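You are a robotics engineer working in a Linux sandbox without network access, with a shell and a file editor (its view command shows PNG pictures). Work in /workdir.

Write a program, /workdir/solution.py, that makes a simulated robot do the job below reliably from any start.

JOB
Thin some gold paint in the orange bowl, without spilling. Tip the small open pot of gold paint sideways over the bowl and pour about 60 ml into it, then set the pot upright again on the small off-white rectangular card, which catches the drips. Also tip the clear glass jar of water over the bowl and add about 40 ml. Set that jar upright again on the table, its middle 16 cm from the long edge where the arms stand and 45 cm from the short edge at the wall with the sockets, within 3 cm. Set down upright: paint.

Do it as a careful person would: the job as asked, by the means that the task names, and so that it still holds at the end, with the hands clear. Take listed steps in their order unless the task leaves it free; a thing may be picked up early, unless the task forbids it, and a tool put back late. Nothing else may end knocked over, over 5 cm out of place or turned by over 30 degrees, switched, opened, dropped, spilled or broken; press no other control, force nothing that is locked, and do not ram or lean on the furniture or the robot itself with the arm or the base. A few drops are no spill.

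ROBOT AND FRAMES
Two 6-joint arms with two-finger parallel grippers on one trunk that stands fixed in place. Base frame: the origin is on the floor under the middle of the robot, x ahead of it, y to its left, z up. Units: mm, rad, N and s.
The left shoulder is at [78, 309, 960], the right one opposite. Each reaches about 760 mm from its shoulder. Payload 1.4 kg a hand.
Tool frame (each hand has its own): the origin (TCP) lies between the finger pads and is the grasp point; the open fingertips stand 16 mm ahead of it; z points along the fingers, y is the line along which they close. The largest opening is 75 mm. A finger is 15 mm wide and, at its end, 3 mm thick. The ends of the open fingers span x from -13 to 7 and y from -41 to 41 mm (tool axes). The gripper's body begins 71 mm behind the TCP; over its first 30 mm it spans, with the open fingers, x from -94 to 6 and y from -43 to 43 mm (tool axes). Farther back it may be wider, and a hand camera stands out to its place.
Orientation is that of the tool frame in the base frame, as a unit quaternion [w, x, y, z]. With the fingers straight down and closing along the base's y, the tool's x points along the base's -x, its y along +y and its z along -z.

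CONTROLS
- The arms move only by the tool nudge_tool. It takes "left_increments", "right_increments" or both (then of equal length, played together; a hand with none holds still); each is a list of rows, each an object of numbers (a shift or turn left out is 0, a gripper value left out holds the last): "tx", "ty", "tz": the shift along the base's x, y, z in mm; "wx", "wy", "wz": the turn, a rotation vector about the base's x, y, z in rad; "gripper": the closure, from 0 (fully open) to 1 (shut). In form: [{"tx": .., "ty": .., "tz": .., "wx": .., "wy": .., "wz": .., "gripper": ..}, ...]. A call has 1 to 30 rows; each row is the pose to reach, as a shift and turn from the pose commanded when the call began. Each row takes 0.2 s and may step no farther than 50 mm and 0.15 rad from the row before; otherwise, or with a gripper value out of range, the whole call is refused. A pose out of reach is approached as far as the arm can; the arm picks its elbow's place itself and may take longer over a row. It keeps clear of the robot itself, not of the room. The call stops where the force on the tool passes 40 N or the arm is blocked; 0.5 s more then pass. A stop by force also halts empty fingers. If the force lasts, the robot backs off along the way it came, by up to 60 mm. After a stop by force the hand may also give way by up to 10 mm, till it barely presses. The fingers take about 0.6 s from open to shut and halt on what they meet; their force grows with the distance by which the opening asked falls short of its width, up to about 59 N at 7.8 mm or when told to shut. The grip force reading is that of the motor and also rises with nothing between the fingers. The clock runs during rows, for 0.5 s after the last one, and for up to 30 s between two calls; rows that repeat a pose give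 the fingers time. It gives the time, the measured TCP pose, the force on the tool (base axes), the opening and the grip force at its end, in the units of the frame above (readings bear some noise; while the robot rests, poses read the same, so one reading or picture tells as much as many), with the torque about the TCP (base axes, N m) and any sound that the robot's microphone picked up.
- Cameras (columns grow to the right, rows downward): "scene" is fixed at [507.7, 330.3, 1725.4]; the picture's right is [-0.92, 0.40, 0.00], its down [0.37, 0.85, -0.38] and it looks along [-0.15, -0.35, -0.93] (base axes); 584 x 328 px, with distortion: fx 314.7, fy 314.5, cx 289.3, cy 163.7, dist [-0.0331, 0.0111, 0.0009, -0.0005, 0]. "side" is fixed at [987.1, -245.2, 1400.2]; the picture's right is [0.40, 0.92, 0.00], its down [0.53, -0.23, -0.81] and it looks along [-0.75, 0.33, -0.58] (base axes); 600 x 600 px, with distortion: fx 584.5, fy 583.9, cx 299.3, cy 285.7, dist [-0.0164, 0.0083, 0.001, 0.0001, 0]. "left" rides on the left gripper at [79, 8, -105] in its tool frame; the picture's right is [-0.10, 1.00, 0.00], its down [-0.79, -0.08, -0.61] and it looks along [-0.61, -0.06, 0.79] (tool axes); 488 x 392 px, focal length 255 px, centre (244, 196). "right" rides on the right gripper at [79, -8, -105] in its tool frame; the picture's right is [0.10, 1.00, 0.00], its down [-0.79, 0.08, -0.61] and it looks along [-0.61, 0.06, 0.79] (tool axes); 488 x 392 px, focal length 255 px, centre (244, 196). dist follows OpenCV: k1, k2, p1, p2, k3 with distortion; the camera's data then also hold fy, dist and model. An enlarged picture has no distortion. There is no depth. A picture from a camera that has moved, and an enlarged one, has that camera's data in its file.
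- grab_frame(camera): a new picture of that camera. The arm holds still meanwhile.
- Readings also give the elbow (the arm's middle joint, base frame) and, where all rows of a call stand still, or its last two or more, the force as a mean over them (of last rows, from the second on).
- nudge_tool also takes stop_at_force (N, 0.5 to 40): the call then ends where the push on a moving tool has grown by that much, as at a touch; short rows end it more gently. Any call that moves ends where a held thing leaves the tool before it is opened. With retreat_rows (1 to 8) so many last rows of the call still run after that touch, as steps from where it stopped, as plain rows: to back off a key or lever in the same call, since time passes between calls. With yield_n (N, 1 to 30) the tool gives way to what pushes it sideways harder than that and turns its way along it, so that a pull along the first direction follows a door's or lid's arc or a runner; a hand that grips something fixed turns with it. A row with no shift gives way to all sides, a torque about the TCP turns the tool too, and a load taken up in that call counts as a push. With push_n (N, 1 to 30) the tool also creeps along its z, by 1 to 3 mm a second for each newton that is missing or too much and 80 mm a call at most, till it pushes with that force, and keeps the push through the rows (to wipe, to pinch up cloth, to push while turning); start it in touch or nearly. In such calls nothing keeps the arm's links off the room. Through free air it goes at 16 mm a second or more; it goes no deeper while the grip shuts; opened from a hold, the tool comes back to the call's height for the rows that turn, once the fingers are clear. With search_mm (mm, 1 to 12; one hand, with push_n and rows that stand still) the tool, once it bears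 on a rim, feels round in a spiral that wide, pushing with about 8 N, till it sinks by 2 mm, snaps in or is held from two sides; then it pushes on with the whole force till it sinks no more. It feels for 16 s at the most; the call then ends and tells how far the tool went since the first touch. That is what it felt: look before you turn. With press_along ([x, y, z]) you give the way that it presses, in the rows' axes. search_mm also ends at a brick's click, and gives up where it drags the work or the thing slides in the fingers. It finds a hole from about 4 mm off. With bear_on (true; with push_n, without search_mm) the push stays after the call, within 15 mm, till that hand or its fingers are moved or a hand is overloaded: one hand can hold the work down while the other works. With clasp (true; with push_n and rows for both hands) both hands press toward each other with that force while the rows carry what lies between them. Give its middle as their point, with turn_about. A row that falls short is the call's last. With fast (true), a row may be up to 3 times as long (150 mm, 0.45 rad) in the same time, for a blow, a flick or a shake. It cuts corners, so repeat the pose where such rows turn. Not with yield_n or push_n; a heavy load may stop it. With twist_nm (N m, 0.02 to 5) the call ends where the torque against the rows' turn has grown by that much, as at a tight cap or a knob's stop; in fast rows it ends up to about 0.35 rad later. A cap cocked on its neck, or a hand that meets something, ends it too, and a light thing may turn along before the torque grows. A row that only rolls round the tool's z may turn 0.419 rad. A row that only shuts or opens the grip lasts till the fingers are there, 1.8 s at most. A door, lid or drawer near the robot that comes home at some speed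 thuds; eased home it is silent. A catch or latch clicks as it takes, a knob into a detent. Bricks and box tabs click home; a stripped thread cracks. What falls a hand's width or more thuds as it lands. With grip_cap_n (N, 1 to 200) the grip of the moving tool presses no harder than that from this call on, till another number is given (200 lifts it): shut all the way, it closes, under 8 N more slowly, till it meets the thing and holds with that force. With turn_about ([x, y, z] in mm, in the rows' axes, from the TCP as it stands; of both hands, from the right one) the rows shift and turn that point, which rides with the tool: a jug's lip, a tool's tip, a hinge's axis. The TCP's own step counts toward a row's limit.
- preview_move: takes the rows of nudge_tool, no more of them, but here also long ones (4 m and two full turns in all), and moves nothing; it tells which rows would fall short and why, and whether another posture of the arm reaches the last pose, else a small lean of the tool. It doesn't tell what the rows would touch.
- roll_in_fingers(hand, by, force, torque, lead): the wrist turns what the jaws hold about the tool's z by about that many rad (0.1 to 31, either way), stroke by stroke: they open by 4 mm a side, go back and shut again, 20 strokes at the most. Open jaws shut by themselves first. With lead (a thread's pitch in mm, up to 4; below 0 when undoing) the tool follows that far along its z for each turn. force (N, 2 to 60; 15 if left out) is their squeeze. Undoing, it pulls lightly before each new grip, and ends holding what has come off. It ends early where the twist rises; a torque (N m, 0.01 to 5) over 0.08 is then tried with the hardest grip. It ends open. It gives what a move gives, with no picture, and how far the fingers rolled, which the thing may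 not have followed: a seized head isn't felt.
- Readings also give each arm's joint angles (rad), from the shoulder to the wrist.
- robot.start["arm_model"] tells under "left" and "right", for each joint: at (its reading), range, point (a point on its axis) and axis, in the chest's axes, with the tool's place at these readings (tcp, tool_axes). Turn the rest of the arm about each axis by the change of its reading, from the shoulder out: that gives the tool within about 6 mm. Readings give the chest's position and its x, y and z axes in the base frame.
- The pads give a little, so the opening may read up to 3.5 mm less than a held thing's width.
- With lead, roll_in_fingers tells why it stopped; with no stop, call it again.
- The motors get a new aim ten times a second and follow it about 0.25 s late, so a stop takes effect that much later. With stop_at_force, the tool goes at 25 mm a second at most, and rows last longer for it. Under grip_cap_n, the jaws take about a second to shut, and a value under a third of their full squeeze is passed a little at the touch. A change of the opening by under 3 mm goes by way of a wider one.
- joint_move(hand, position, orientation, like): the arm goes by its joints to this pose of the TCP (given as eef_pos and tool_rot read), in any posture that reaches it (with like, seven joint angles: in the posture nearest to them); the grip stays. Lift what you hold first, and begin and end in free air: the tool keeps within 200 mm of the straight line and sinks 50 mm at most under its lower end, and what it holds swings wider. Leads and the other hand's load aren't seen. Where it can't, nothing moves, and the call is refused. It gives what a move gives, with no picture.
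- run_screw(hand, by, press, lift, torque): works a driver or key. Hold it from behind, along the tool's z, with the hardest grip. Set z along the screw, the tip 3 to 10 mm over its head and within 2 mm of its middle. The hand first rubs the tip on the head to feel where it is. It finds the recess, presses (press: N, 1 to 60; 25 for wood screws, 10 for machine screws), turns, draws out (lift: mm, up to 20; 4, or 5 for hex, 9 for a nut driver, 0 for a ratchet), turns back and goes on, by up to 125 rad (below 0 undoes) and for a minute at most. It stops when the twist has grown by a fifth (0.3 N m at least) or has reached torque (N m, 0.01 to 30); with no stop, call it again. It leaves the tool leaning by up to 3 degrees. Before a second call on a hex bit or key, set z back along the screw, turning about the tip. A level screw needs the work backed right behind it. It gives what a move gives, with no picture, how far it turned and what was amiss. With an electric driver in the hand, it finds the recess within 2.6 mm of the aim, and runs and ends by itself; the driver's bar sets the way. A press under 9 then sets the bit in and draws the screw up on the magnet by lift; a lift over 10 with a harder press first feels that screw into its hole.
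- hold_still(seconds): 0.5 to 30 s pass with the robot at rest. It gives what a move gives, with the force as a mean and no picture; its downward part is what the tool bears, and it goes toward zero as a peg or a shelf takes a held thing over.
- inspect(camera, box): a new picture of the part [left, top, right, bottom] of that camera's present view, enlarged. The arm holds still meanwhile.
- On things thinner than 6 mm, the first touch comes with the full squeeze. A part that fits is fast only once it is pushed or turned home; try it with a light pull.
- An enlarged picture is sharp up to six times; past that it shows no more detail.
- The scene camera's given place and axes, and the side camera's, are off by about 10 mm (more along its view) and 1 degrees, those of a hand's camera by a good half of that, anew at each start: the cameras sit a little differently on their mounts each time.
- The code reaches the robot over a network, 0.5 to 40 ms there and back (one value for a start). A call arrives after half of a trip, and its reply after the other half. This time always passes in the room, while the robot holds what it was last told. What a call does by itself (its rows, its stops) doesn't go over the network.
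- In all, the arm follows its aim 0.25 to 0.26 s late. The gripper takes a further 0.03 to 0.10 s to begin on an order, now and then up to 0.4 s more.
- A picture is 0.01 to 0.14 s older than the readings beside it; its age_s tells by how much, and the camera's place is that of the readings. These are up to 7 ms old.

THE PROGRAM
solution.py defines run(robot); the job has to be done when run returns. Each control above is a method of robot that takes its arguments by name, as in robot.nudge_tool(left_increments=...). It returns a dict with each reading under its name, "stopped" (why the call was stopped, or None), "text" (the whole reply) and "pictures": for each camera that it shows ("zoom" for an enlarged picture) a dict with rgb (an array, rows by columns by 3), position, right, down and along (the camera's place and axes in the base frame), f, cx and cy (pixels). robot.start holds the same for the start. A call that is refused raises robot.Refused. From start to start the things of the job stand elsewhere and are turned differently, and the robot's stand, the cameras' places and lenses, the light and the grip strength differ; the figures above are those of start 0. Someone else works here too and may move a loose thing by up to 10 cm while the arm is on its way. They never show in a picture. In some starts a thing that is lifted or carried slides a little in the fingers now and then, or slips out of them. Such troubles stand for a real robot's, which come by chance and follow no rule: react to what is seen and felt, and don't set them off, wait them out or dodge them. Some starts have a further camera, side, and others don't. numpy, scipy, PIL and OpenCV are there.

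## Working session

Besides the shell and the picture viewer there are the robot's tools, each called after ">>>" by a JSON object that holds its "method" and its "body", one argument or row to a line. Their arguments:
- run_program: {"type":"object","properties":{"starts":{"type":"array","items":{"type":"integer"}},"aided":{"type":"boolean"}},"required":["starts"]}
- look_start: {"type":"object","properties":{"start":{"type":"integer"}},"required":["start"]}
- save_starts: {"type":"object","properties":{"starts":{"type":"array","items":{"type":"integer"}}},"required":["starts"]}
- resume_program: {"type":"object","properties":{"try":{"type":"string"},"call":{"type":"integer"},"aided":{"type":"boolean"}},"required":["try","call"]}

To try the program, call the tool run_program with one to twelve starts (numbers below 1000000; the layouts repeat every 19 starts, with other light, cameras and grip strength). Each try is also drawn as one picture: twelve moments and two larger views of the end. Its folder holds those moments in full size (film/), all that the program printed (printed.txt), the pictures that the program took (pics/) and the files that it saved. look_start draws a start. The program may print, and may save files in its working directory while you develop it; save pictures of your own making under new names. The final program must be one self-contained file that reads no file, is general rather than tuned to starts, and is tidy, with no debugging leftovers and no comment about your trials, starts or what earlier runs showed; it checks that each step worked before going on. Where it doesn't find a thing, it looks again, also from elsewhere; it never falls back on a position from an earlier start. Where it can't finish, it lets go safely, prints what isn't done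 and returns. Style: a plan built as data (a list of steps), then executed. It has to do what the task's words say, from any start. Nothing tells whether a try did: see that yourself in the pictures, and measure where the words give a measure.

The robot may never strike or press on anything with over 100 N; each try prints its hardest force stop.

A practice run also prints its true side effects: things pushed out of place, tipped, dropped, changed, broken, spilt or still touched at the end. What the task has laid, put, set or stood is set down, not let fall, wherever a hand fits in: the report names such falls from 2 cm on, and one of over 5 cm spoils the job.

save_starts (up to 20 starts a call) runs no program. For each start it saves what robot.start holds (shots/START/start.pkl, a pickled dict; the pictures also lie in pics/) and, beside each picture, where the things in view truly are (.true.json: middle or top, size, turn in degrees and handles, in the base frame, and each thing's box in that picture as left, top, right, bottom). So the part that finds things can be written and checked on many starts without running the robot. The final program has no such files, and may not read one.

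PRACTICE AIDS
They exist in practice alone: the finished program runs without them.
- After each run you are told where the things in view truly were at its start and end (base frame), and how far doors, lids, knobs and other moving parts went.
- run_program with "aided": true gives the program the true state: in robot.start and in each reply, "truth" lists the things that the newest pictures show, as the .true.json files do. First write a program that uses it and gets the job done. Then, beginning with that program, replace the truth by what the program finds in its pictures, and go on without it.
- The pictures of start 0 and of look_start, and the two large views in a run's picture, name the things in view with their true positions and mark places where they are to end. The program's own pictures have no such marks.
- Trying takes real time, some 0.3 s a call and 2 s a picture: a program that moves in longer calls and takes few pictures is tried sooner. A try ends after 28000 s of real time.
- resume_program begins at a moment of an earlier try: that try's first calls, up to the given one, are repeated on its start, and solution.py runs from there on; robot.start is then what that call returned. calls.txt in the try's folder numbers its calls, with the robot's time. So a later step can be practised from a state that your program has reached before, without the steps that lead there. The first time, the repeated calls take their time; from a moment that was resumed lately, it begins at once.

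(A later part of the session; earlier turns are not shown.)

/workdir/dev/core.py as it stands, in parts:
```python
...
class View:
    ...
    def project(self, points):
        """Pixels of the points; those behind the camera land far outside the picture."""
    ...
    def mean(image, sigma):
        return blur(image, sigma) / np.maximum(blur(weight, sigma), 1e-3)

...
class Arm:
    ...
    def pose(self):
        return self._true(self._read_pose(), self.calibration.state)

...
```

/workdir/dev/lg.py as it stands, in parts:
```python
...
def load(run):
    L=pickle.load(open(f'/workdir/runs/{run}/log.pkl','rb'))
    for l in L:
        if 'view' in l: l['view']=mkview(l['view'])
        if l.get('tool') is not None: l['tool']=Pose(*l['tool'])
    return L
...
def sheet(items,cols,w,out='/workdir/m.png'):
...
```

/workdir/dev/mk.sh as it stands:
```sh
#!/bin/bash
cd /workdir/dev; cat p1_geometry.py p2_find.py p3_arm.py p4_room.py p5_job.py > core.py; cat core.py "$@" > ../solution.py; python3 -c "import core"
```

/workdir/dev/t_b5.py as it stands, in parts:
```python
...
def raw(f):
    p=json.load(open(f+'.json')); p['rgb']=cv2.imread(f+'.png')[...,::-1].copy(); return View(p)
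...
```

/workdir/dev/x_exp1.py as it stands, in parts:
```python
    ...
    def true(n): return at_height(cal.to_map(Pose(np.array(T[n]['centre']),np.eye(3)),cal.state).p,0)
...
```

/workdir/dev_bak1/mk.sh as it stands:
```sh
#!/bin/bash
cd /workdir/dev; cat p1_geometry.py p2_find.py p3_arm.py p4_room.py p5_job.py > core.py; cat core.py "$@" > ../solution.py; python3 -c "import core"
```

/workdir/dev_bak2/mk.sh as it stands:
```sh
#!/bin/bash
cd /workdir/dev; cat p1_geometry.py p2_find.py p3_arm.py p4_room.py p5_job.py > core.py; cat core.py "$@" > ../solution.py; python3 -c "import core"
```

>>> {"method": "run_program", "body": {
  "starts": [0,3,9,12,13,14,16,18],
  "aided": true
}}

```text
start 0: the program ran to its end; ended at 77 s after 44 calls; force stops 0; side effects: spilled 40 ml or g; rinse jar is still touched; something was spilt; picture: runs/041_start0/film.png
truly, at the start (base frame, mm): poster paint jar middle [506.0, 75.0, 793.0], turned 27.0 degrees; bead bowl middle [372.0, -78.0, 775.0], turned 0.0 degrees; cardboard gift tag middle [535.0, 270.0, 751.0], turned -113.0 degrees; rinsing jar middle [373.0, -270.0, 795.0], turned -104.0 degrees; craft table front top [445.0, 20.0, 750.0], turned -90.0 degrees; lid middle [380.0, 170.0, 757.0], turned -90.0 degrees
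truly, at the end (base frame, mm): poster paint jar middle [506.0, 75.0, 793.0], turned 27.0 degrees; bead bowl middle [372.0, -78.0, 775.0], turned 0.0 degrees; cardboard gift tag middle [535.0, 270.0, 751.0], turned -113.0 degrees; rinsing jar middle [322.0, -203.0, 873.0], turned -112.0 degrees; craft table front top [445.0, 20.0, 750.0], turned -90.0 degrees; glue gun stand middle [693.0, -193.0, 766.0], turned to -0.0 degrees (shut 0.0, open 135.0); lid middle [380.0, 170.0, 757.0], turned -90.0 degrees; glue gun switch middle [725.0, -278.0, 839.0], slid to -0.0 (shut 0.0, open 9.0); glue gun middle [731.0, -254.0, 778.0], turned 124.0 degrees; glue gun trigger middle [739.0, -267.0, 794.0], turned to -0.0 degrees (shut 0.0, open 16.0); loaded glue stick middle [753.0, -287.0, 868.0], turned 124.0 degrees
truly, parts that move: glue gun stand turns from 0 (shut) to 135 (open) degrees: -0 at the start, -0 to -0 on the way, -0 at the end; glue gun trigger turns from 0 (shut) to 16 (open) degrees: -0 at the start, -0 to -0 on the way, -0 at the end; glue gun switch slides from 0 (shut) to 9 (open) mm: -0 at the start, -0 to -0 on the way, -0 at the end
The level shows about 41 ml poured from the water jar.
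expected 38.3 before 139.4
Done.

start 3: the program ran to its end; ended at 83 s after 44 calls; force stops 0; side effects: spilled 38 ml or g; rinse jar is still touched; something was spilt; picture: runs/041_start3/film.png
truly, at the start (base frame, mm): poster paint jar middle [504.0, 88.0, 793.0], turned 29.0 degrees; bead bowl middle [514.0, -149.0, 775.0], turned 27.0 degrees; cardboard gift tag middle [543.0, 256.0, 751.0], turned 110.0 degrees; rinsing jar middle [382.0, -245.0, 795.0], turned -88.0 degrees; craft table front top [445.0, 20.0, 750.0], turned -90.0 degrees; lid middle [380.0, 170.0, 757.0], turned -90.0 degrees
truly, at the end (base frame, mm): poster paint jar middle [504.0, 88.0, 793.0], turned 29.0 degrees; bead bowl middle [514.0, -149.0, 775.0], turned 27.0 degrees; cardboard gift tag middle [543.0, 256.0, 751.0], turned 110.0 degrees; rinsing jar middle [371.0, -268.0, 871.0], turned -128.0 degrees; craft table front top [445.0, 20.0, 750.0], turned -90.0 degrees; glue gun stand middle [693.0, -193.0, 766.0], turned to -0.0 degrees (shut 0.0, open 135.0); glue gun middle [731.0, -254.0, 778.0], turned 124.0 degrees; glue gun trigger middle [739.0, -267.0, 794.0], turned to -0.0 degrees (shut 0.0, open 16.0); loaded glue stick middle [753.0, -287.0, 868.0], turned 124.0 degrees
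truly, parts that move: glue gun stand turns from 0 (shut) to 135 (open) degrees: -0 at the start, -0 to -0 on the way, -0 at the end; glue gun trigger turns from 0 (shut) to 16 (open) degrees: -0 at the start, -0 to -0 on the way, -0 at the end; glue gun switch slides from 0 (shut) to 9 (open) mm: -0 at the start, -0 to -0 on the way, -0 at the end
The level shows about 39 ml poured from the water jar.
expected 35.7 before 135.2
Done.

start 9: the program ran to its end; ended at 85 s after 44 calls; force stops 0; side effects: spilled 40 ml or g; rinse jar is still touched; something was spilt; picture: runs/041_start9/film.png
truly, at the start (base frame, mm): poster paint jar middle [614.0, 76.0, 793.0], turned 120.0 degrees; bead bowl middle [469.0, -35.0, 775.0], turned -104.0 degrees; cardboard gift tag middle [573.0, 246.0, 751.0], turned 39.0 degrees; rinsing jar middle [450.0, -288.0, 795.0], turned -113.0 degrees; craft table front top [495.0, 70.0, 750.0], turned -90.0 degrees; lid middle [430.0, 220.0, 757.0], turned -90.0 degrees
truly, at the end (base frame, mm): poster paint jar middle [614.0, 76.0, 793.0], turned 120.0 degrees; bead bowl middle [469.0, -35.0, 775.0], turned -104.0 degrees; cardboard gift tag middle [573.0, 246.0, 751.0], turned 39.0 degrees; rinsing jar middle [453.0, -220.0, 872.0], turned -82.0 degrees; craft table front top [495.0, 70.0, 750.0], turned -90.0 degrees; glue gun stand middle [743.0, -143.0, 766.0], turned to -0.0 degrees (shut 0.0, open 135.0); glue gun switch middle [775.0, -228.0, 839.0], slid to -0.0 (shut 0.0, open 9.0); glue gun middle [781.0, -204.0, 778.0], turned 124.0 degrees; glue gun trigger middle [789.0, -217.0, 794.0], turned to -0.0 degrees (shut 0.0, open 16.0); loaded glue stick middle [803.0, -237.0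, 868.0], turned 124.0 degrees; lid middle [430.0, 220.0, 757.0], turned -90.0 degrees
truly, parts that move: glue gun stand turns from 0 (shut) to 135 (open) degrees: -0 at the start, -0 to -0 on the way, -0 at the end; glue gun switch slides from 0 (shut) to 9 (open) mm: -0 at the start, -0 to -0 on the way, -0 at the end; glue gun trigger turns from 0 (shut) to 16 (open) degrees: -0 at the start, -0 to -0 on the way, -0 at the end
The level shows about 40 ml poured from the water jar.
expected 37.7 before 134.4
Done.

start 12: the program ran to its end; ended at 85 s after 44 calls; force stops 0; side effects: spilled 41 ml or g; rinse jar is still touched; something was spilt; picture: runs/041_start12/film.png
truly, at the start (base frame, mm): poster paint jar middle [497.0, 146.0, 793.0], turned 43.0 degrees; bead bowl middle [499.0, 17.0, 775.0], turned 103.0 degrees; cardboard gift tag middle [388.0, 380.0, 751.0], turned -124.0 degrees; rinsing jar middle [359.0, -168.0, 795.0], turned -95.0 degrees; craft table front top [395.0, 120.0, 750.0], turned -90.0 degrees; lid middle [330.0, 270.0, 757.0], turned -90.0 degrees
truly, at the end (base frame, mm): poster paint jar middle [497.0, 146.0, 793.0], turned 43.0 degrees; bead bowl middle [499.0, 17.0, 775.0], turned 103.0 degrees; cardboard gift tag middle [388.0, 380.0, 751.0], turned -124.0 degrees; rinsing jar middle [402.0, -135.0, 867.0], turned -130.0 degrees; craft table front top [395.0, 120.0, 750.0], turned -90.0 degrees; glue gun stand middle [643.0, -93.0, 766.0], turned to -0.0 degrees (shut 0.0, open 135.0); glue gun switch middle [675.0, -178.0, 839.0], slid to -0.0 (shut 0.0, open 9.0); glue gun middle [681.0, -154.0, 778.0], turned 124.0 degrees; glue gun trigger middle [689.0, -167.0,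 794.0], turned to -0.0 degrees (shut 0.0, open 16.0); loaded glue stick middle [703.0, -187.0, 868.0], turned 124.0 degrees; lid middle [330.0, 270.0, 757.0], turned -90.0 degrees; narrow mirror petal middle [777.0, 12.0, 757.0], turned -90.0 degrees
truly, parts that move: glue gun stand turns from 0 (shut) to 135 (open) degrees: -0 at the start, -0 to -0 on the way, -0 at the end; glue gun trigger turns from 0 (shut) to 16 (open) degrees: -0 at the start, -0 to -0 on the way, -0 at the end; glue gun switch slides from 0 (shut) to 9 (open) mm: -0 at the start, -0 to -0 on the way, -0 at the end
The level shows about 42 ml poured from the water jar.
expected 38.2 before 139.4
Done.

start 13: the program ran to its end; ended at 83 s after 44 calls; force stops 0; side effects: spilled 40 ml or g; rinse jar is still touched; something was spilt; picture: runs/041_start13/film.png
truly, at the start (base frame, mm): poster paint jar middle [393.0, 129.0, 793.0], turned 62.0 degrees; bead bowl middle [421.0, -65.0, 775.0], turned 15.0 degrees; cardboard gift tag middle [527.0, 241.0, 751.0], turned 175.0 degrees; rinsing jar middle [356.0, -243.0, 795.0], turned 65.0 degrees; craft table front top [445.0, 70.0, 750.0], turned -90.0 degrees; lid middle [380.0, 220.0, 757.0], turned -90.0 degrees
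truly, at the end (base frame, mm): poster paint jar middle [393.0, 129.0, 793.0], turned 62.0 degrees; bead bowl middle [421.0, -65.0, 775.0], turned 15.0 degrees; cardboard gift tag middle [527.0, 241.0, 751.0], turned 175.0 degrees; rinsing jar middle [323.0, -180.0, 870.0], turned 48.0 degrees; craft table front top [445.0, 70.0, 750.0], turned -90.0 degrees; glue gun stand middle [693.0, -143.0, 766.0], turned to -0.0 degrees (shut 0.0, open 135.0); glue gun switch middle [725.0, -228.0, 839.0], slid to -0.0 (shut 0.0, open 9.0); lid middle [380.0, 220.0, 757.0], turned -90.0 degrees; glue gun middle [731.0, -204.0, 778.0], turned 124.0 degrees; glue gun trigger middle [739.0, -217.0, 794.0], turned to -0.0 degrees (shut 0.0, open 16.0); loaded glue stick middle [753.0, -237.0, 868.0], turned 124.0 degrees
truly, parts that move: glue gun stand turns from 0 (shut) to 135 (open) degrees: -0 at the start, -0 to -0 on the way, -0 at the end; glue gun trigger turns from 0 (shut) to 16 (open) degrees: -0 at the start, -0 to -0 on the way, -0 at the end; glue gun switch slides from 0 (shut) to 9 (open) mm: -0 at the start, -0 to -0 on the way, -0 at the end
The level shows about 38 ml poured from the water jar.
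expected 37.1 before 136.9
Done.

start 14: the program ran to its end; ended at 85 s after 44 calls; force stops 0; side effects: spilled 39 ml or g; rinse jar is still touched; something was spilt; picture: runs/041_start14/film.png
truly, at the start (base frame, mm): poster paint jar middle [428.0, 214.0, 793.0], turned -33.0 degrees; bead bowl middle [441.0, 29.0, 775.0], turned -14.0 degrees; cardboard gift tag middle [474.0, 327.0, 751.0], turned 62.0 degrees; rinsing jar middle [322.0, -144.0, 795.0], turned 113.0 degrees; craft table front top [395.0, 120.0, 750.0], turned -90.0 degrees; lid middle [330.0, 270.0, 757.0], turned -90.0 degrees
truly, at the end (base frame, mm): poster paint jar middle [428.0, 214.0, 793.0], turned -33.0 degrees; bead bowl middle [441.0, 29.0, 775.0], turned -14.0 degrees; cardboard gift tag middle [474.0, 327.0, 751.0], turned 62.0 degrees; rinsing jar middle [351.0, -130.0, 870.0], turned 76.0 degrees; craft table front top [395.0, 120.0, 750.0], turned -90.0 degrees; glue gun stand middle [643.0, -93.0, 766.0], turned to -0.0 degrees (shut 0.0, open 135.0); glue gun switch middle [675.0, -178.0, 839.0], slid to -0.0 (shut 0.0, open 9.0); glue gun middle [681.0, -154.0, 778.0], turned 124.0 degrees; glue gun trigger middle [689.0, -167.0, 794.0], turned to -0.0 degrees (shut 0.0, open 16.0); lid middle [330.0, 270.0, 757.0], turned -90.0 degrees; loaded glue stick middle [703.0, -187.0, 868.0], turned 124.0 degrees
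truly, parts that move: socket switch turns from 0 (shut) to 16 (open) degrees: 0 at the start, 0 to 0 on the way, 0 at the end; glue gun stand turns from 0 (shut) to 135 (open) degrees: -0 at the start, -0 to -0 on the way, -0 at the end; glue gun switch slides from 0 (shut) to 9 (open) mm: -0 at the start, -0 to -0 on the way, -0 at the end; glue gun trigger turns from 0 (shut) to 16 (open) degrees: -0 at the start, -0 to -0 on the way, -0 at the end
The level shows about 41 ml poured from the water jar.
expected 37.0 before 137.7
Done.

start 16: the program ran to its end; ended at 83 s after 44 calls; force stops 0; side effects: spilled 45 ml or g; rinse jar is still touched; something was spilt; picture: runs/041_start16/film.png
truly, at the start (base frame, mm): poster paint jar middle [470.0, 69.0, 793.0], turned 108.0 degrees; bead bowl middle [570.0, -58.0, 775.0], turned 173.0 degrees; cardboard gift tag middle [522.0, 189.0, 751.0], turned -105.0 degrees; rinsing jar middle [388.0, -305.0, 795.0], turned -10.0 degrees; craft table front top [445.0, 70.0, 750.0], turned -90.0 degrees; lid middle [380.0, 220.0, 757.0], turned -90.0 degrees
truly, at the end (base frame, mm): poster paint jar middle [470.0, 69.0, 793.0], turned 108.0 degrees; bead bowl middle [570.0, -58.0, 775.0], turned 173.0 degrees; cardboard gift tag middle [522.0, 189.0, 751.0], turned -105.0 degrees; rinsing jar middle [470.0, -211.0, 869.0], turned -30.0 degrees; craft table front top [445.0, 70.0, 750.0], turned -90.0 degrees; glue gun stand middle [693.0, -143.0, 766.0], turned to -0.0 degrees (shut 0.0, open 135.0); glue gun switch middle [725.0, -228.0, 839.0], slid to -0.0 (shut 0.0, open 9.0); glue gun middle [731.0, -204.0, 778.0], turned 124.0 degrees; glue gun trigger middle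 [739.0, -217.0, 794.0], turned to -0.0 degrees (shut 0.0, open 16.0); loaded glue stick middle [753.0, -237.0, 868.0], turned 124.0 degrees; lid middle [380.0, 220.0, 757.0], turned -90.0 degrees; narrow mirror petal middle [827.0, -38.0, 757.0], turned -90.0 degrees
truly, parts that move: socket switch turns from 0 (shut) to 16 (open) degrees: 0 at the start, 0 to 0 on the way, 0 at the end; glue gun stand turns from 0 (shut) to 135 (open) degrees: -0 at the start, -0 to -0 on the way, -0 at the end; glue gun switch slides from 0 (shut) to 9 (open) mm: -0 at the start, -0 to -0 on the way, -0 at the end; glue gun trigger turns from 0 (shut) to 16 (open) degrees: -0 at the start, -0 to -0 on the way, -0 at the end
The level shows about 46 ml poured from the water jar.
expected 38.3 before 142.7
Done.

start 18: the program ran to its end; ended at 85 s after 44 calls; force stops 0; side effects: spilled 42 ml or g; rinse jar is still touched; something was spilt; picture: runs/041_start18/film.png
truly, at the start (base frame, mm): poster paint jar middle [456.0, 44.0, 793.0], turned 132.0 degrees; bead bowl middle [604.0, -28.0, 775.0], turned -73.0 degrees; cardboard gift tag middle [555.0, 307.0, 751.0], turned 92.0 degrees; rinsing jar middle [404.0, -247.0, 795.0], turned 121.0 degrees; craft table front top [495.0, 70.0, 750.0], turned -90.0 degrees; lid middle [430.0, 220.0, 757.0], turned -90.0 degrees
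truly, at the end (base frame, mm): poster paint jar middle [456.0, 44.0, 793.0], turned 132.0 degrees; bead bowl middle [604.0, -28.0, 775.0], turned -73.0 degrees; cardboard gift tag middle [555.0, 307.0, 751.0], turned 92.0 degrees; rinsing jar middle [494.0, -174.0, 866.0], turned 111.0 degrees; craft table front top [495.0, 70.0, 750.0], turned -90.0 degrees; glue gun stand middle [743.0, -143.0, 766.0], turned to -0.0 degrees (shut 0.0, open 135.0); glue gun switch middle [775.0, -228.0, 839.0], slid to -0.0 (shut 0.0, open 9.0); glue gun middle [781.0, -204.0, 778.0], turned 124.0 degrees; glue gun trigger middle [789.0, -217.0, 794.0], turned to -0.0 degrees (shut 0.0, open 16.0); loaded glue stick middle [803.0, -237.0, 868.0], turned 124.0 degrees; lid middle [430.0, 220.0, 757.0], turned -90.0 degrees; narrow mirror petal middle [877.0, -38.0, 757.0], turned -90.0 degrees
truly, parts that move: glue gun stand turns from 0 (shut) to 135 (open) degrees: -0 at the start, -0 to -0 on the way, -0 at the end; glue gun switch slides from 0 (shut) to 9 (open) mm: -0 at the start, -0 to -0 on the way, -0 at the end; glue gun trigger turns from 0 (shut) to 16 (open) degrees: -0 at the start, -0 to -0 on the way, -0 at the end
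The level shows about 44 ml poured from the water jar.
expected 37.5 before 141.9
Done.
```

```bash
cd /workdir/dev; ./mk.sh; cp ../solution.py ../dev_bak2/final_v2.py; md5sum ../solution.py; awk 'length>120' ../solution.py
```

```text
00cfc1fffe00d5a9c4290258251c437b  ../solution.py
```

>>> {"method": "run_program", "body": {
  "starts": [175,176,177,178,179,180,181,182,183,184]
}}

```text
start 175: the program ran to its end; ended at 246 s after 130 calls; force stops 0; side effects: none; picture: runs/042_start175/film.png
truly, at the start (base frame, mm): poster paint jar middle [394.0, 49.0, 793.0], turned 51.0 degrees; bead bowl middle [472.0, -87.0, 775.0], turned 14.0 degrees; cardboard gift tag middle [505.0, 191.0, 751.0], turned 114.0 degrees; rinsing jar middle [367.0, -307.0, 795.0], turned -168.0 degrees; craft table front top [445.0, 20.0, 750.0], turned -90.0 degrees; lid middle [380.0, 170.0, 757.0], turned -90.0 degrees
truly, at the end (base frame, mm): poster paint jar middle [506.0, 190.0, 795.0], turned 82.0 degrees; bead bowl middle [472.0, -87.0, 775.0], turned 14.0 degrees; cardboard gift tag middle [505.0, 191.0, 751.0], turned 114.0 degrees; rinsing jar middle [481.0, -279.0, 795.0], turned -122.0 degrees; craft table front top [445.0, 20.0, 750.0], turned -90.0 degrees; lid middle [380.0, 170.0, 757.0], turned -90.0 degrees
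truly, parts that move: glue gun trigger turns from 0 (shut) to 16 (open) degrees: -0 at the start, -0 to -0 on the way, -0 at the end; socket switch turns from 0 (shut) to 16 (open) degrees: 0 at the start, 0 to 0 on the way, 0 at the end; glue gun stand turns from 0 (shut) to 135 (open) degrees: -0 at the start, -0 to -0 on the way, -0 at the end; glue gun switch slides from 0 (shut) to 9 (open) mm: -0 at the start, -0 to -0 on the way, -0 at the end
The level shows about 68 ml poured from the paint pot.
Trouble in the step 'pick up the water jar': the right arm stopped short: stopped in row 8 (right hand): the held thing left the tool; the commanded pose is now the measured one.
The level shows about 40 ml poured from the water jar.
Done.

start 176: the program ran to its end; ended at 217 s after 110 calls; force stops 0; side effects: none; picture: runs/042_start176/film.png
truly, at the start (base frame, mm): poster paint jar middle [450.0, 100.0, 793.0], turned -90.0 degrees; bead bowl middle [433.0, -28.0, 775.0], turned -59.0 degrees; cardboard gift tag middle [438.0, 299.0, 751.0], turned 66.0 degrees; rinsing jar middle [357.0, -315.0, 795.0], turned 80.0 degrees; craft table front top [395.0, 70.0, 750.0], turned -90.0 degrees; lid middle [330.0, 220.0, 757.0], turned -90.0 degrees; glue gun stand middle [643.0, -143.0, 766.0], turned to -0.0 degrees (shut 0.0, open 135.0); glue gun middle [681.0, -204.0, 778.0], turned 124.0 degrees; plain cardboard petal middle [604.0, 575.0, 751.0], turned -76.0 degrees
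truly, at the end (base frame, mm): poster paint jar middle [440.0, 298.0, 795.0], turned -39.0 degrees; bead bowl middle [433.0, -28.0, 775.0], turned -59.0 degrees; cardboard gift tag middle [438.0, 299.0, 751.0], turned 66.0 degrees; rinsing jar middle [429.0, -236.0, 795.0], turned 148.0 degrees; craft table front top [395.0, 70.0, 750.0], turned -90.0 degrees; lid middle [330.0, 220.0, 757.0], turned -90.0 degrees; socket switch middle [602.0, -658.0, 920.0], turned to 0.0 degrees (shut 0.0, open 16.0)
truly, parts that move: glue gun stand turns from 0 (shut) to 135 (open) degrees: -0 at the start, -0 to -0 on the way, -0 at the end; socket switch turns from 0 (shut) to 16 (open) degrees: 0 at the start, 0 to 0 on the way, 0 at the end; glue gun switch slides from 0 (shut) to 9 (open) mm: -0 at the start, -0 to -0 on the way, -0 at the end; glue gun trigger turns from 0 (shut) to 16 (open) degrees: -0 at the start, -0 to -0 on the way, -0 at the end
The level shows about 66 ml poured from the paint pot.
The level shows about 39 ml poured from the water jar.
Done.

start 177: the program ran to its end; ended at 213 s after 111 calls; force stops 0; side effects: none; picture: runs/042_start177/film.png
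truly, at the start (base frame, mm): poster paint jar middle [517.0, 79.0, 793.0], turned 90.0 degrees; bead bowl middle [487.0, -78.0, 775.0], turned 52.0 degrees; cardboard gift tag middle [467.0, 225.0, 751.0], turned -46.0 degrees; rinsing jar middle [358.0, -275.0, 795.0], turned 144.0 degrees; craft table front top [395.0, 70.0, 750.0], turned -90.0 degrees; lid middle [330.0, 220.0, 757.0], turned -90.0 degrees; glue gun switch middle [675.0, -228.0, 839.0], slid to -0.0 (shut 0.0, open 9.0); glue gun stand middle [643.0, -143.0, 766.0], turned to -0.0 degrees (shut 0.0, open 135.0); plain cardboard petal middle [604.0, 575.0, 751.0], turned -76.0 degrees; loaded glue stick middle [703.0, -237.0, 868.0], turned 124.0 degrees; glue gun middle [681.0, -204.0, 778.0], turned 124.0 degrees
truly, at the end (base frame, mm): poster paint jar middle [468.0, 227.0, 795.0], turned 115.0 degrees; bead bowl middle [487.0, -78.0, 775.0], turned 52.0 degrees; cardboard gift tag middle [467.0, 225.0, 751.0], turned -46.0 degrees; rinsing jar middle [431.0, -232.0, 795.0], turned 110.0 degrees; craft table front top [395.0, 70.0, 750.0], turned -90.0 degrees; socket switch middle [602.0, -658.0, 920.0], turned to 0.0 degrees (shut 0.0, open 16.0); lid middle [330.0, 220.0, 757.0], turned -90.0 degrees
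truly, parts that move: glue gun switch slides from 0 (shut) to 9 (open) mm: -0 at the start, -0 to -0 on the way, -0 at the end; glue gun stand turns from 0 (shut) to 135 (open) degrees: -0 at the start, -0 to -0 on the way, -0 at the end; socket switch turns from 0 (shut) to 16 (open) degrees: 0 at the start, 0 to 0 on the way, 0 at the end; glue gun trigger turns from 0 (shut) to 16 (open) degrees: -0 at the start, -0 to -0 on the way, -0 at the end
The level shows about 55 ml poured from the paint pot.
The level shows about 45 ml poured from the water jar.
Done.

start 178: the program ran to its end; ended at 219 s after 111 calls; force stops 0; side effects: none; picture: runs/042_start178/film.png
truly, at the start (base frame, mm): poster paint jar middle [512.0, -27.0, 793.0], turned 156.0 degrees; bead bowl middle [351.0, -91.0, 775.0], turned -26.0 degrees; cardboard gift tag middle [467.0, 205.0, 751.0], turned -101.0 degrees; rinsing jar middle [334.0, -357.0, 795.0], turned 54.0 degrees; craft table front top [395.0, 20.0, 750.0], turned -90.0 degrees; lid middle [330.0, 170.0, 757.0], turned -90.0 degrees; glue gun stand middle [643.0, -193.0, 766.0], turned to -0.0 degrees (shut 0.0, open 135.0); loaded glue stick middle [703.0, -287.0, 868.0], turned 124.0 degrees; glue gun middle [681.0, -254.0, 778.0], turned 124.0 degrees; plain cardboard petal middle [604.0, 525.0, 751.0], turned -76.0 degrees; glue gun trigger middle [689.0, -267.0, 794.0], turned to -0.0 degrees (shut 0.0, open 16.0)
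truly, at the end (base frame, mm): poster paint jar middle [467.0, 203.0, 795.0], turned 180.0 degrees; bead bowl middle [351.0, -91.0, 775.0], turned -26.0 degrees; cardboard gift tag middle [467.0, 205.0, 751.0], turned -101.0 degrees; rinsing jar middle [432.0, -274.0, 795.0], turned 124.0 degrees; craft table front top [395.0, 20.0, 750.0], turned -90.0 degrees; socket switch middle [602.0, -708.0, 920.0], turned to 0.0 degrees (shut 0.0, open 16.0); lid middle [330.0, 170.0, 757.0], turned -90.0 degrees
truly, parts that move: glue gun stand turns from 0 (shut) to 135 (open) degrees: -0 at the start, -0 to -0 on the way, -0 at the end; glue gun trigger turns from 0 (shut) to 16 (open) degrees: -0 at the start, -0 to -0 on the way, -0 at the end; socket switch turns from 0 (shut) to 16 (open) degrees: 0 at the start, 0 to 0 on the way, 0 at the end; glue gun switch slides from 0 (shut) to 9 (open) mm: -0 at the start, -0 to -0 on the way, -0 at the end
The level shows about 66 ml poured from the paint pot.
The level shows about 38 ml poured from the water jar.
Done.

start 179: the program ran to its end; ended at 206 s after 110 calls; force stops 0; side effects: none; picture: runs/042_start179/film.png
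truly, at the start (base frame, mm): poster paint jar middle [471.0, 97.0, 793.0], turned -179.0 degrees; bead bowl middle [325.0, -58.0, 775.0], turned -77.0 degrees; cardboard gift tag middle [448.0, 259.0, 751.0], turned 61.0 degrees; rinsing jar middle [329.0, -213.0, 795.0], turned 155.0 degrees; craft table front top [395.0, 70.0, 750.0], turned -90.0 degrees; lid middle [330.0, 220.0, 757.0], turned -90.0 degrees; glue gun stand middle [643.0, -143.0, 766.0], turned to -0.0 degrees (shut 0.0, open 135.0); loaded glue stick middle [703.0, -237.0, 868.0], turned 124.0 degrees; plain cardboard petal middle [604.0, 575.0, 751.0], turned -76.0 degrees; glue gun middle [681.0, -204.0, 778.0], turned 124.0 degrees
truly, at the end (base frame, mm): poster paint jar middle [449.0, 260.0, 795.0], turned -158.0 degrees; bead bowl middle [325.0, -58.0, 775.0], turned -77.0 degrees; cardboard gift tag middle [448.0, 259.0, 751.0], turned 61.0 degrees; rinsing jar middle [429.0, -234.0, 795.0], turned 117.0 degrees; craft table front top [395.0, 70.0, 750.0], turned -90.0 degrees; socket switch middle [602.0, -658.0, 920.0], turned to 0.0 degrees (shut 0.0, open 16.0); lid middle [330.0, 220.0, 757.0], turned -90.0 degrees
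truly, parts that move: glue gun stand turns from 0 (shut) to 135 (open) degrees: -0 at the start, -0 to -0 on the way, -0 at the end; socket switch turns from 0 (shut) to 16 (open) degrees: 0 at the start, 0 to 0 on the way, 0 at the end; glue gun trigger turns from 0 (shut) to 16 (open) degrees: -0 at the start, -0 to -0 on the way, -0 at the end; glue gun switch slides from 0 (shut) to 9 (open) mm: -0 at the start, -0 to -0 on the way, -0 at the end
The level shows about 55 ml poured from the paint pot.
The level shows about 50 ml poured from the water jar.
Done.

start 180: the program ran to its end; ended at 212 s after 111 calls; force stops 0; side effects: none; picture: runs/042_start180/film.png
truly, at the start (base frame, mm): poster paint jar middle [614.0, 76.0, 793.0], turned 120.0 degrees; bead bowl middle [469.0, -35.0, 775.0], turned -104.0 degrees; cardboard gift tag middle [573.0, 246.0, 751.0], turned 39.0 degrees; rinsing jar middle [450.0, -288.0, 795.0], turned -113.0 degrees; craft table front top [495.0, 70.0, 750.0], turned -90.0 degrees; lid middle [430.0, 220.0, 757.0], turned -90.0 degrees
truly, at the end (base frame, mm): poster paint jar middle [571.0, 245.0, 795.0], turned 135.0 degrees; bead bowl middle [469.0, -35.0, 775.0], turned -104.0 degrees; cardboard gift tag middle [573.0, 246.0, 751.0], turned 39.0 degrees; rinsing jar middle [530.0, -226.0, 795.0], turned -105.0 degrees; craft table front top [495.0, 70.0, 750.0], turned -90.0 degrees; lid middle [430.0, 220.0, 757.0], turned -90.0 degrees
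truly, parts that move: socket switch turns from 0 (shut) to 16 (open) degrees: 0 at the start, 0 to 0 on the way, 0 at the end; glue gun switch slides from 0 (shut) to 9 (open) mm: -0 at the start, -0 to -0 on the way, -0 at the end; glue gun trigger turns from 0 (shut) to 16 (open) degrees: -0 at the start, -0 to -0 on the way, -0 at the end; glue gun stand turns from 0 (shut) to 135 (open) degrees: -0 at the start, -0 to -0 on the way, -0 at the end
The level shows about 64 ml poured from the paint pot.
The level shows about 40 ml poured from the water jar.
Done.

start 181: the program ran to its end; ended at 210 s after 111 calls; force stops 0; side effects: none; picture: runs/042_start181/film.png
truly, at the start (base frame, mm): poster paint jar middle [490.0, 86.0, 793.0], turned -13.0 degrees; bead bowl middle [455.0, -57.0, 775.0], turned 94.0 degrees; cardboard gift tag middle [523.0, 226.0, 751.0], turned 65.0 degrees; rinsing jar middle [415.0, -302.0, 795.0], turned 11.0 degrees; craft table front top [445.0, 70.0, 750.0], turned -90.0 degrees; lid middle [380.0, 220.0, 757.0], turned -90.0 degrees
truly, at the end (base frame, mm): poster paint jar middle [520.0, 224.0, 795.0], turned 12.0 degrees; bead bowl middle [455.0, -57.0, 775.0], turned 94.0 degrees; cardboard gift tag middle [523.0, 226.0, 751.0], turned 65.0 degrees; rinsing jar middle [480.0, -236.0, 795.0], turned 5.0 degrees; craft table front top [445.0, 70.0, 750.0], turned -90.0 degrees; lid middle [380.0, 220.0, 757.0], turned -90.0 degrees; socket switch middle [652.0, -658.0, 920.0], turned to 0.0 degrees (shut 0.0, open 16.0)
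truly, parts that move: socket switch turns from 0 (shut) to 16 (open) degrees: 0 at the start, 0 to 0 on the way, 0 at the end; glue gun trigger turns from 0 (shut) to 16 (open) degrees: -0 at the start, -0 to -0 on the way, -0 at the end; glue gun stand turns from 0 (shut) to 135 (open) degrees: -0 at the start, -0 to -0 on the way, -0 at the end; glue gun switch slides from 0 (shut) to 9 (open) mm: -0 at the start, -0 to -0 on the way, -0 at the end
The level shows about 62 ml poured from the paint pot.
The level shows about 41 ml poured from the water jar.
Done.

start 182: the program ran to its end; ended at 210 s after 111 calls; force stops 0; side effects: none; picture: runs/042_start182/film.png
truly, at the start (base frame, mm): poster paint jar middle [434.0, 92.0, 793.0], turned -142.0 degrees; bead bowl middle [482.0, -56.0, 775.0], turned 152.0 degrees; cardboard gift tag middle [429.0, 326.0, 751.0], turned -114.0 degrees; rinsing jar middle [326.0, -276.0, 795.0], turned -68.0 degrees; craft table front top [395.0, 70.0, 750.0], turned -90.0 degrees; lid middle [330.0, 220.0, 757.0], turned -90.0 degrees; glue gun stand middle [643.0, -143.0, 766.0], turned to -0.0 degrees (shut 0.0, open 135.0); glue gun middle [681.0, -204.0, 778.0], turned 124.0 degrees; plain cardboard petal middle [604.0, 575.0, 751.0], turned -76.0 degrees
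truly, at the end (base frame, mm): poster paint jar middle [430.0, 326.0, 795.0], turned -93.0 degrees; bead bowl middle [482.0, -56.0, 775.0], turned 152.0 degrees; cardboard gift tag middle [430.0, 326.0, 751.0], turned -114.0 degrees; rinsing jar middle [432.0, -234.0, 795.0], turned -111.0 degrees; craft table front top [395.0, 70.0, 750.0], turned -90.0 degrees; socket switch middle [602.0, -658.0, 920.0], turned to 0.0 degrees (shut 0.0, open 16.0); lid middle [330.0, 220.0, 757.0], turned -90.0 degrees
truly, parts that move: glue gun stand turns from 0 (shut) to 135 (open) degrees: -0 at the start, -0 to -0 on the way, -0 at the end; socket switch turns from 0 (shut) to 16 (open) degrees: 0 at the start, 0 to 0 on the way, 0 at the end; glue gun trigger turns from 0 (shut) to 16 (open) degrees: -0 at the start, -0 to -0 on the way, -0 at the end; glue gun switch slides from 0 (shut) to 9 (open) mm: -0 at the start, -0 to -0 on the way, -0 at the end
The level shows about 54 ml poured from the paint pot.
The level shows about 43 ml poured from the water jar.
Done.

start 183: the program ran to its end; ended at 215 s after 110 calls; force stops 0; side effects: none; picture: runs/042_start183/film.png
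truly, at the start (base frame, mm): poster paint jar middle [497.0, 146.0, 793.0], turned 43.0 degrees; bead bowl middle [499.0, 17.0, 775.0], turned 103.0 degrees; cardboard gift tag middle [388.0, 380.0, 751.0], turned -124.0 degrees; rinsing jar middle [359.0, -168.0, 795.0], turned -95.0 degrees; craft table front top [395.0, 120.0, 750.0], turned -90.0 degrees; lid middle [330.0, 270.0, 757.0], turned -90.0 degrees
truly, at the end (base frame, mm): poster paint jar middle [389.0, 378.0, 795.0], turned 133.0 degrees; bead bowl middle [499.0, 17.0, 775.0], turned 103.0 degrees; cardboard gift tag middle [388.0, 380.0, 751.0], turned -124.0 degrees; rinsing jar middle [430.0, -185.0, 795.0], turned -118.0 degrees; craft table front top [395.0, 120.0, 750.0], turned -90.0 degrees; lid middle [330.0, 270.0, 757.0], turned -90.0 degrees; socket switch middle [602.0, -608.0, 920.0], turned to 0.0 degrees (shut 0.0, open 16.0); glue gun plug middle [690.0, -607.0, 920.0], turned 180.0 degrees
truly, parts that move: socket switch turns from 0 (shut) to 16 (open) degrees: 0 at the start, 0 to 0 on the way, 0 at the end; glue gun stand turns from 0 (shut) to 135 (open) degrees: -0 at the start, -0 to -0 on the way, -0 at the end; glue gun trigger turns from 0 (shut) to 16 (open) degrees: -0 at the start, -0 to -0 on the way, -0 at the end; glue gun switch slides from 0 (shut) to 9 (open) mm: -0 at the start, -0 to -0 on the way, -0 at the end
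The level shows about 60 ml poured from the paint pot.
The level shows about 41 ml poured from the water jar.
Done.

start 184: the program ran to its end; ended at 258 s after 139 calls; force stops 0; side effects: none; picture: runs/042_start184/film.png
truly, at the start (base frame, mm): poster paint jar middle [393.0, 129.0, 793.0], turned 62.0 degrees; bead bowl middle [421.0, -65.0, 775.0], turned 15.0 degrees; cardboard gift tag middle [527.0, 241.0, 751.0], turned 175.0 degrees; rinsing jar middle [356.0, -243.0, 795.0], turned 65.0 degrees; craft table front top [445.0, 70.0, 750.0], turned -90.0 degrees; lid middle [380.0, 220.0, 757.0], turned -90.0 degrees
truly, at the end (base frame, mm): poster paint jar middle [527.0, 241.0, 795.0], turned 97.0 degrees; bead bowl middle [421.0, -65.0, 775.0], turned 15.0 degrees; cardboard gift tag middle [527.0, 241.0, 751.0], turned 175.0 degrees; rinsing jar middle [483.0, -239.0, 795.0], turned 30.0 degrees; craft table front top [445.0, 70.0, 750.0], turned -90.0 degrees; lid middle [380.0, 220.0, 757.0], turned -90.0 degrees
truly, parts that move: socket switch turns from 0 (shut) to 16 (open) degrees: 0 at the start, 0 to 0 on the way, 0 at the end; glue gun switch slides from 0 (shut) to 9 (open) mm: -0 at the start, -0 to -0 on the way, -0 at the end; glue gun trigger turns from 0 (shut) to 16 (open) degrees: -0 at the start, -0 to -0 on the way, -0 at the end; glue gun stand turns from 0 (shut) to 135 (open) degrees: -0 at the start, -0 to -0 on the way, -0 at the end
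The level shows about 55 ml poured from the paint pot.
The level shows about 39 ml poured from the water jar.
Done.
```

```bash
cd /workdir/dev; sed -n 34,140p ../runs/042_start184/calls.txt | awk '{printf "%s:%s:%s ",$1,$2,substr($4,1,1)}'; echo; ls ../runs/042_start184/pics | grep png | tail -n +14 | tr '\n' ' '
cat > t_pud2.py <<'E'
import sys,glob,cv2,numpy as np,re,json
from lg import *
from t_b5 import raw
rd=lambda f:cv2.imread(f)[...,::-1].astype(np.float32)
items=[]
for d in sorted(sum([glob.glob(f'../runs/{a}_*') for a in sys.argv[1:]],[])):
    s=int(d.split('start')[-1]); F=sorted(glob.glob(d+'/film/*')); e=rd(F[-1])
    T={t['name']:np.array(t.get('centre',t.get('top')),float) for t in json.load(open(f'../shots/{s%19}/pics/000_scene.true.json'))['things']}
    v=raw(d+'/pics/000_scene'); k=e.shape[1]/v.rgb.shape[1]; cx,cy=(k*v.project(T['bead bowl'])).astype(int); R=int(k*v.f*170/np.linalg.norm(T['bead bowl']-v.pose.p))
    pad=lambda x:np.pad(x,((R,R),(R,R),(0,0)),'edge')[cy:cy+2*R,cx:cx+2*R]
    e=pad(e); b=min((pad(rd(f)) for f in F[:-2]),key=lambda x:np.abs(x-e).mean())
    g=lambda x:cv2.GaussianBlur(np.log(x+10),(0,0),1.0)
    df=(g(e)-g(b)); df-=np.median(df,(0,1))
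    items.append((str(s),np.clip(128+900*df,0,255).astype(np.uint8)))
sheet(items,10,190)
E
python3 t_pud2.py 023 040 042
```

```text
34:72.7:g 35:79.6:n 36:85.0:n 37:85.0:g 38:89.4:n 39:89.4:g 40:92.2:n 41:92.3:g 42:94.7:n 43:94.7:g 44:97.3:n 45:98.7:n 46:98.7:g 47:99.5:i 48:100.9:n 49:103.1:n 50:103.1:g 51:104.2:i 52:106.2:n 53:106.2:g 54:107.3:i 55:110.0:n 56:113.4:n 57:113.4:g 58:114.6:i 59:116.4:n 60:121.0:n 61:126.6:h 62:128.7:n 63:131.3:h 64:134.2:n 65:137.8:h 66:140.5:n 67:140.5:g 68:141.6:i 69:144.3:n 70:144.3:g 71:145.4:i 72:149.1:n 73:149.1:g 74:149.2:i 75:149.2:i 76:149.2:i 77:149.3:i 78:149.3:i 79:149.3:i 80:149.4:i 81:149.4:i 82:149.5:i 83:161.0:n 84:161.1:g 85:162.1:i 86:164.6:n 87:164.6:g 88:165.5:i 89:167.3:n 90:168.9:n 91:170.2:n 92:171.6:n 93:174.3:n 94:178.1:n 95:178.1:g 96:185.1:n 97:190.1:n 98:190.1:g 99:193.5:n 100:193.5:g 101:198.6:n 102:198.6:g 103:201.5:n 104:201.6:g 105:204.2:n 106:204.2:g 107:206.9:n 108:208.2:n 109:208.3:g 110:208.9:i 111:210.3:n 112:212.4:n 113:212.5:g 114:213.4:i 115:213.5:g 116:214.4:i 117:217.3:n 118:220.7:n 119:220.8:g 120:221.8:i 121:223.7:n 122:225.5:n 123:227.2:n 124:229.8:h 125:232.8:n 126:236.3:h 127:236.3:g 128:237.3:i 129:240.8:n 130:240.8:g 131:241.7:i 132:243.6:n 133:244.9:n 134:246.2:n 135:247.4:n 136:250.2:n 137:253.5:n 138:253.5:g 139:258.5:n 
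013_zoom.png 014_right.png 017_right.png 020_right.png 024_left.png 028_scene.png 029_zoom.png 030_zoom.png 031_zoom.png 032_zoom.png 033_zoom.png 034_zoom.png 035_zoom.png 036_zoom.png 037_zoom.png 040_left.png 045_left.png 047_left.png 050_left.png 052_left.png 056_left.png 057_zoom.png 061_left.png 062_zoom.png 064_left.png 065_zoom.png 069_left.png 070_zoom.png 082_left.png 083_zoom.png 086_left.png 087_zoom.png 090_scene.png 091_zoom.png 092_zoom.png 093_zoom.png 094_zoom.png 095_zoom.png 096_zoom.png 097_zoom.png 098_zoom.png 099_zoom.png 102_left.png 103_zoom.png 105_left.png 106_zoom.png 114_left.png 118_right.png 120_right.png 123_right.png 125_right.png 127_right.png 130_right.png 131_zoom.png 135_right.png 136_zoom.png 137_right.png 138_zoom.png 141_right.png 142_zoom.png 151_right.png 152_zoom.png 154_right.png 155_zoom.png 163_right.png 
```

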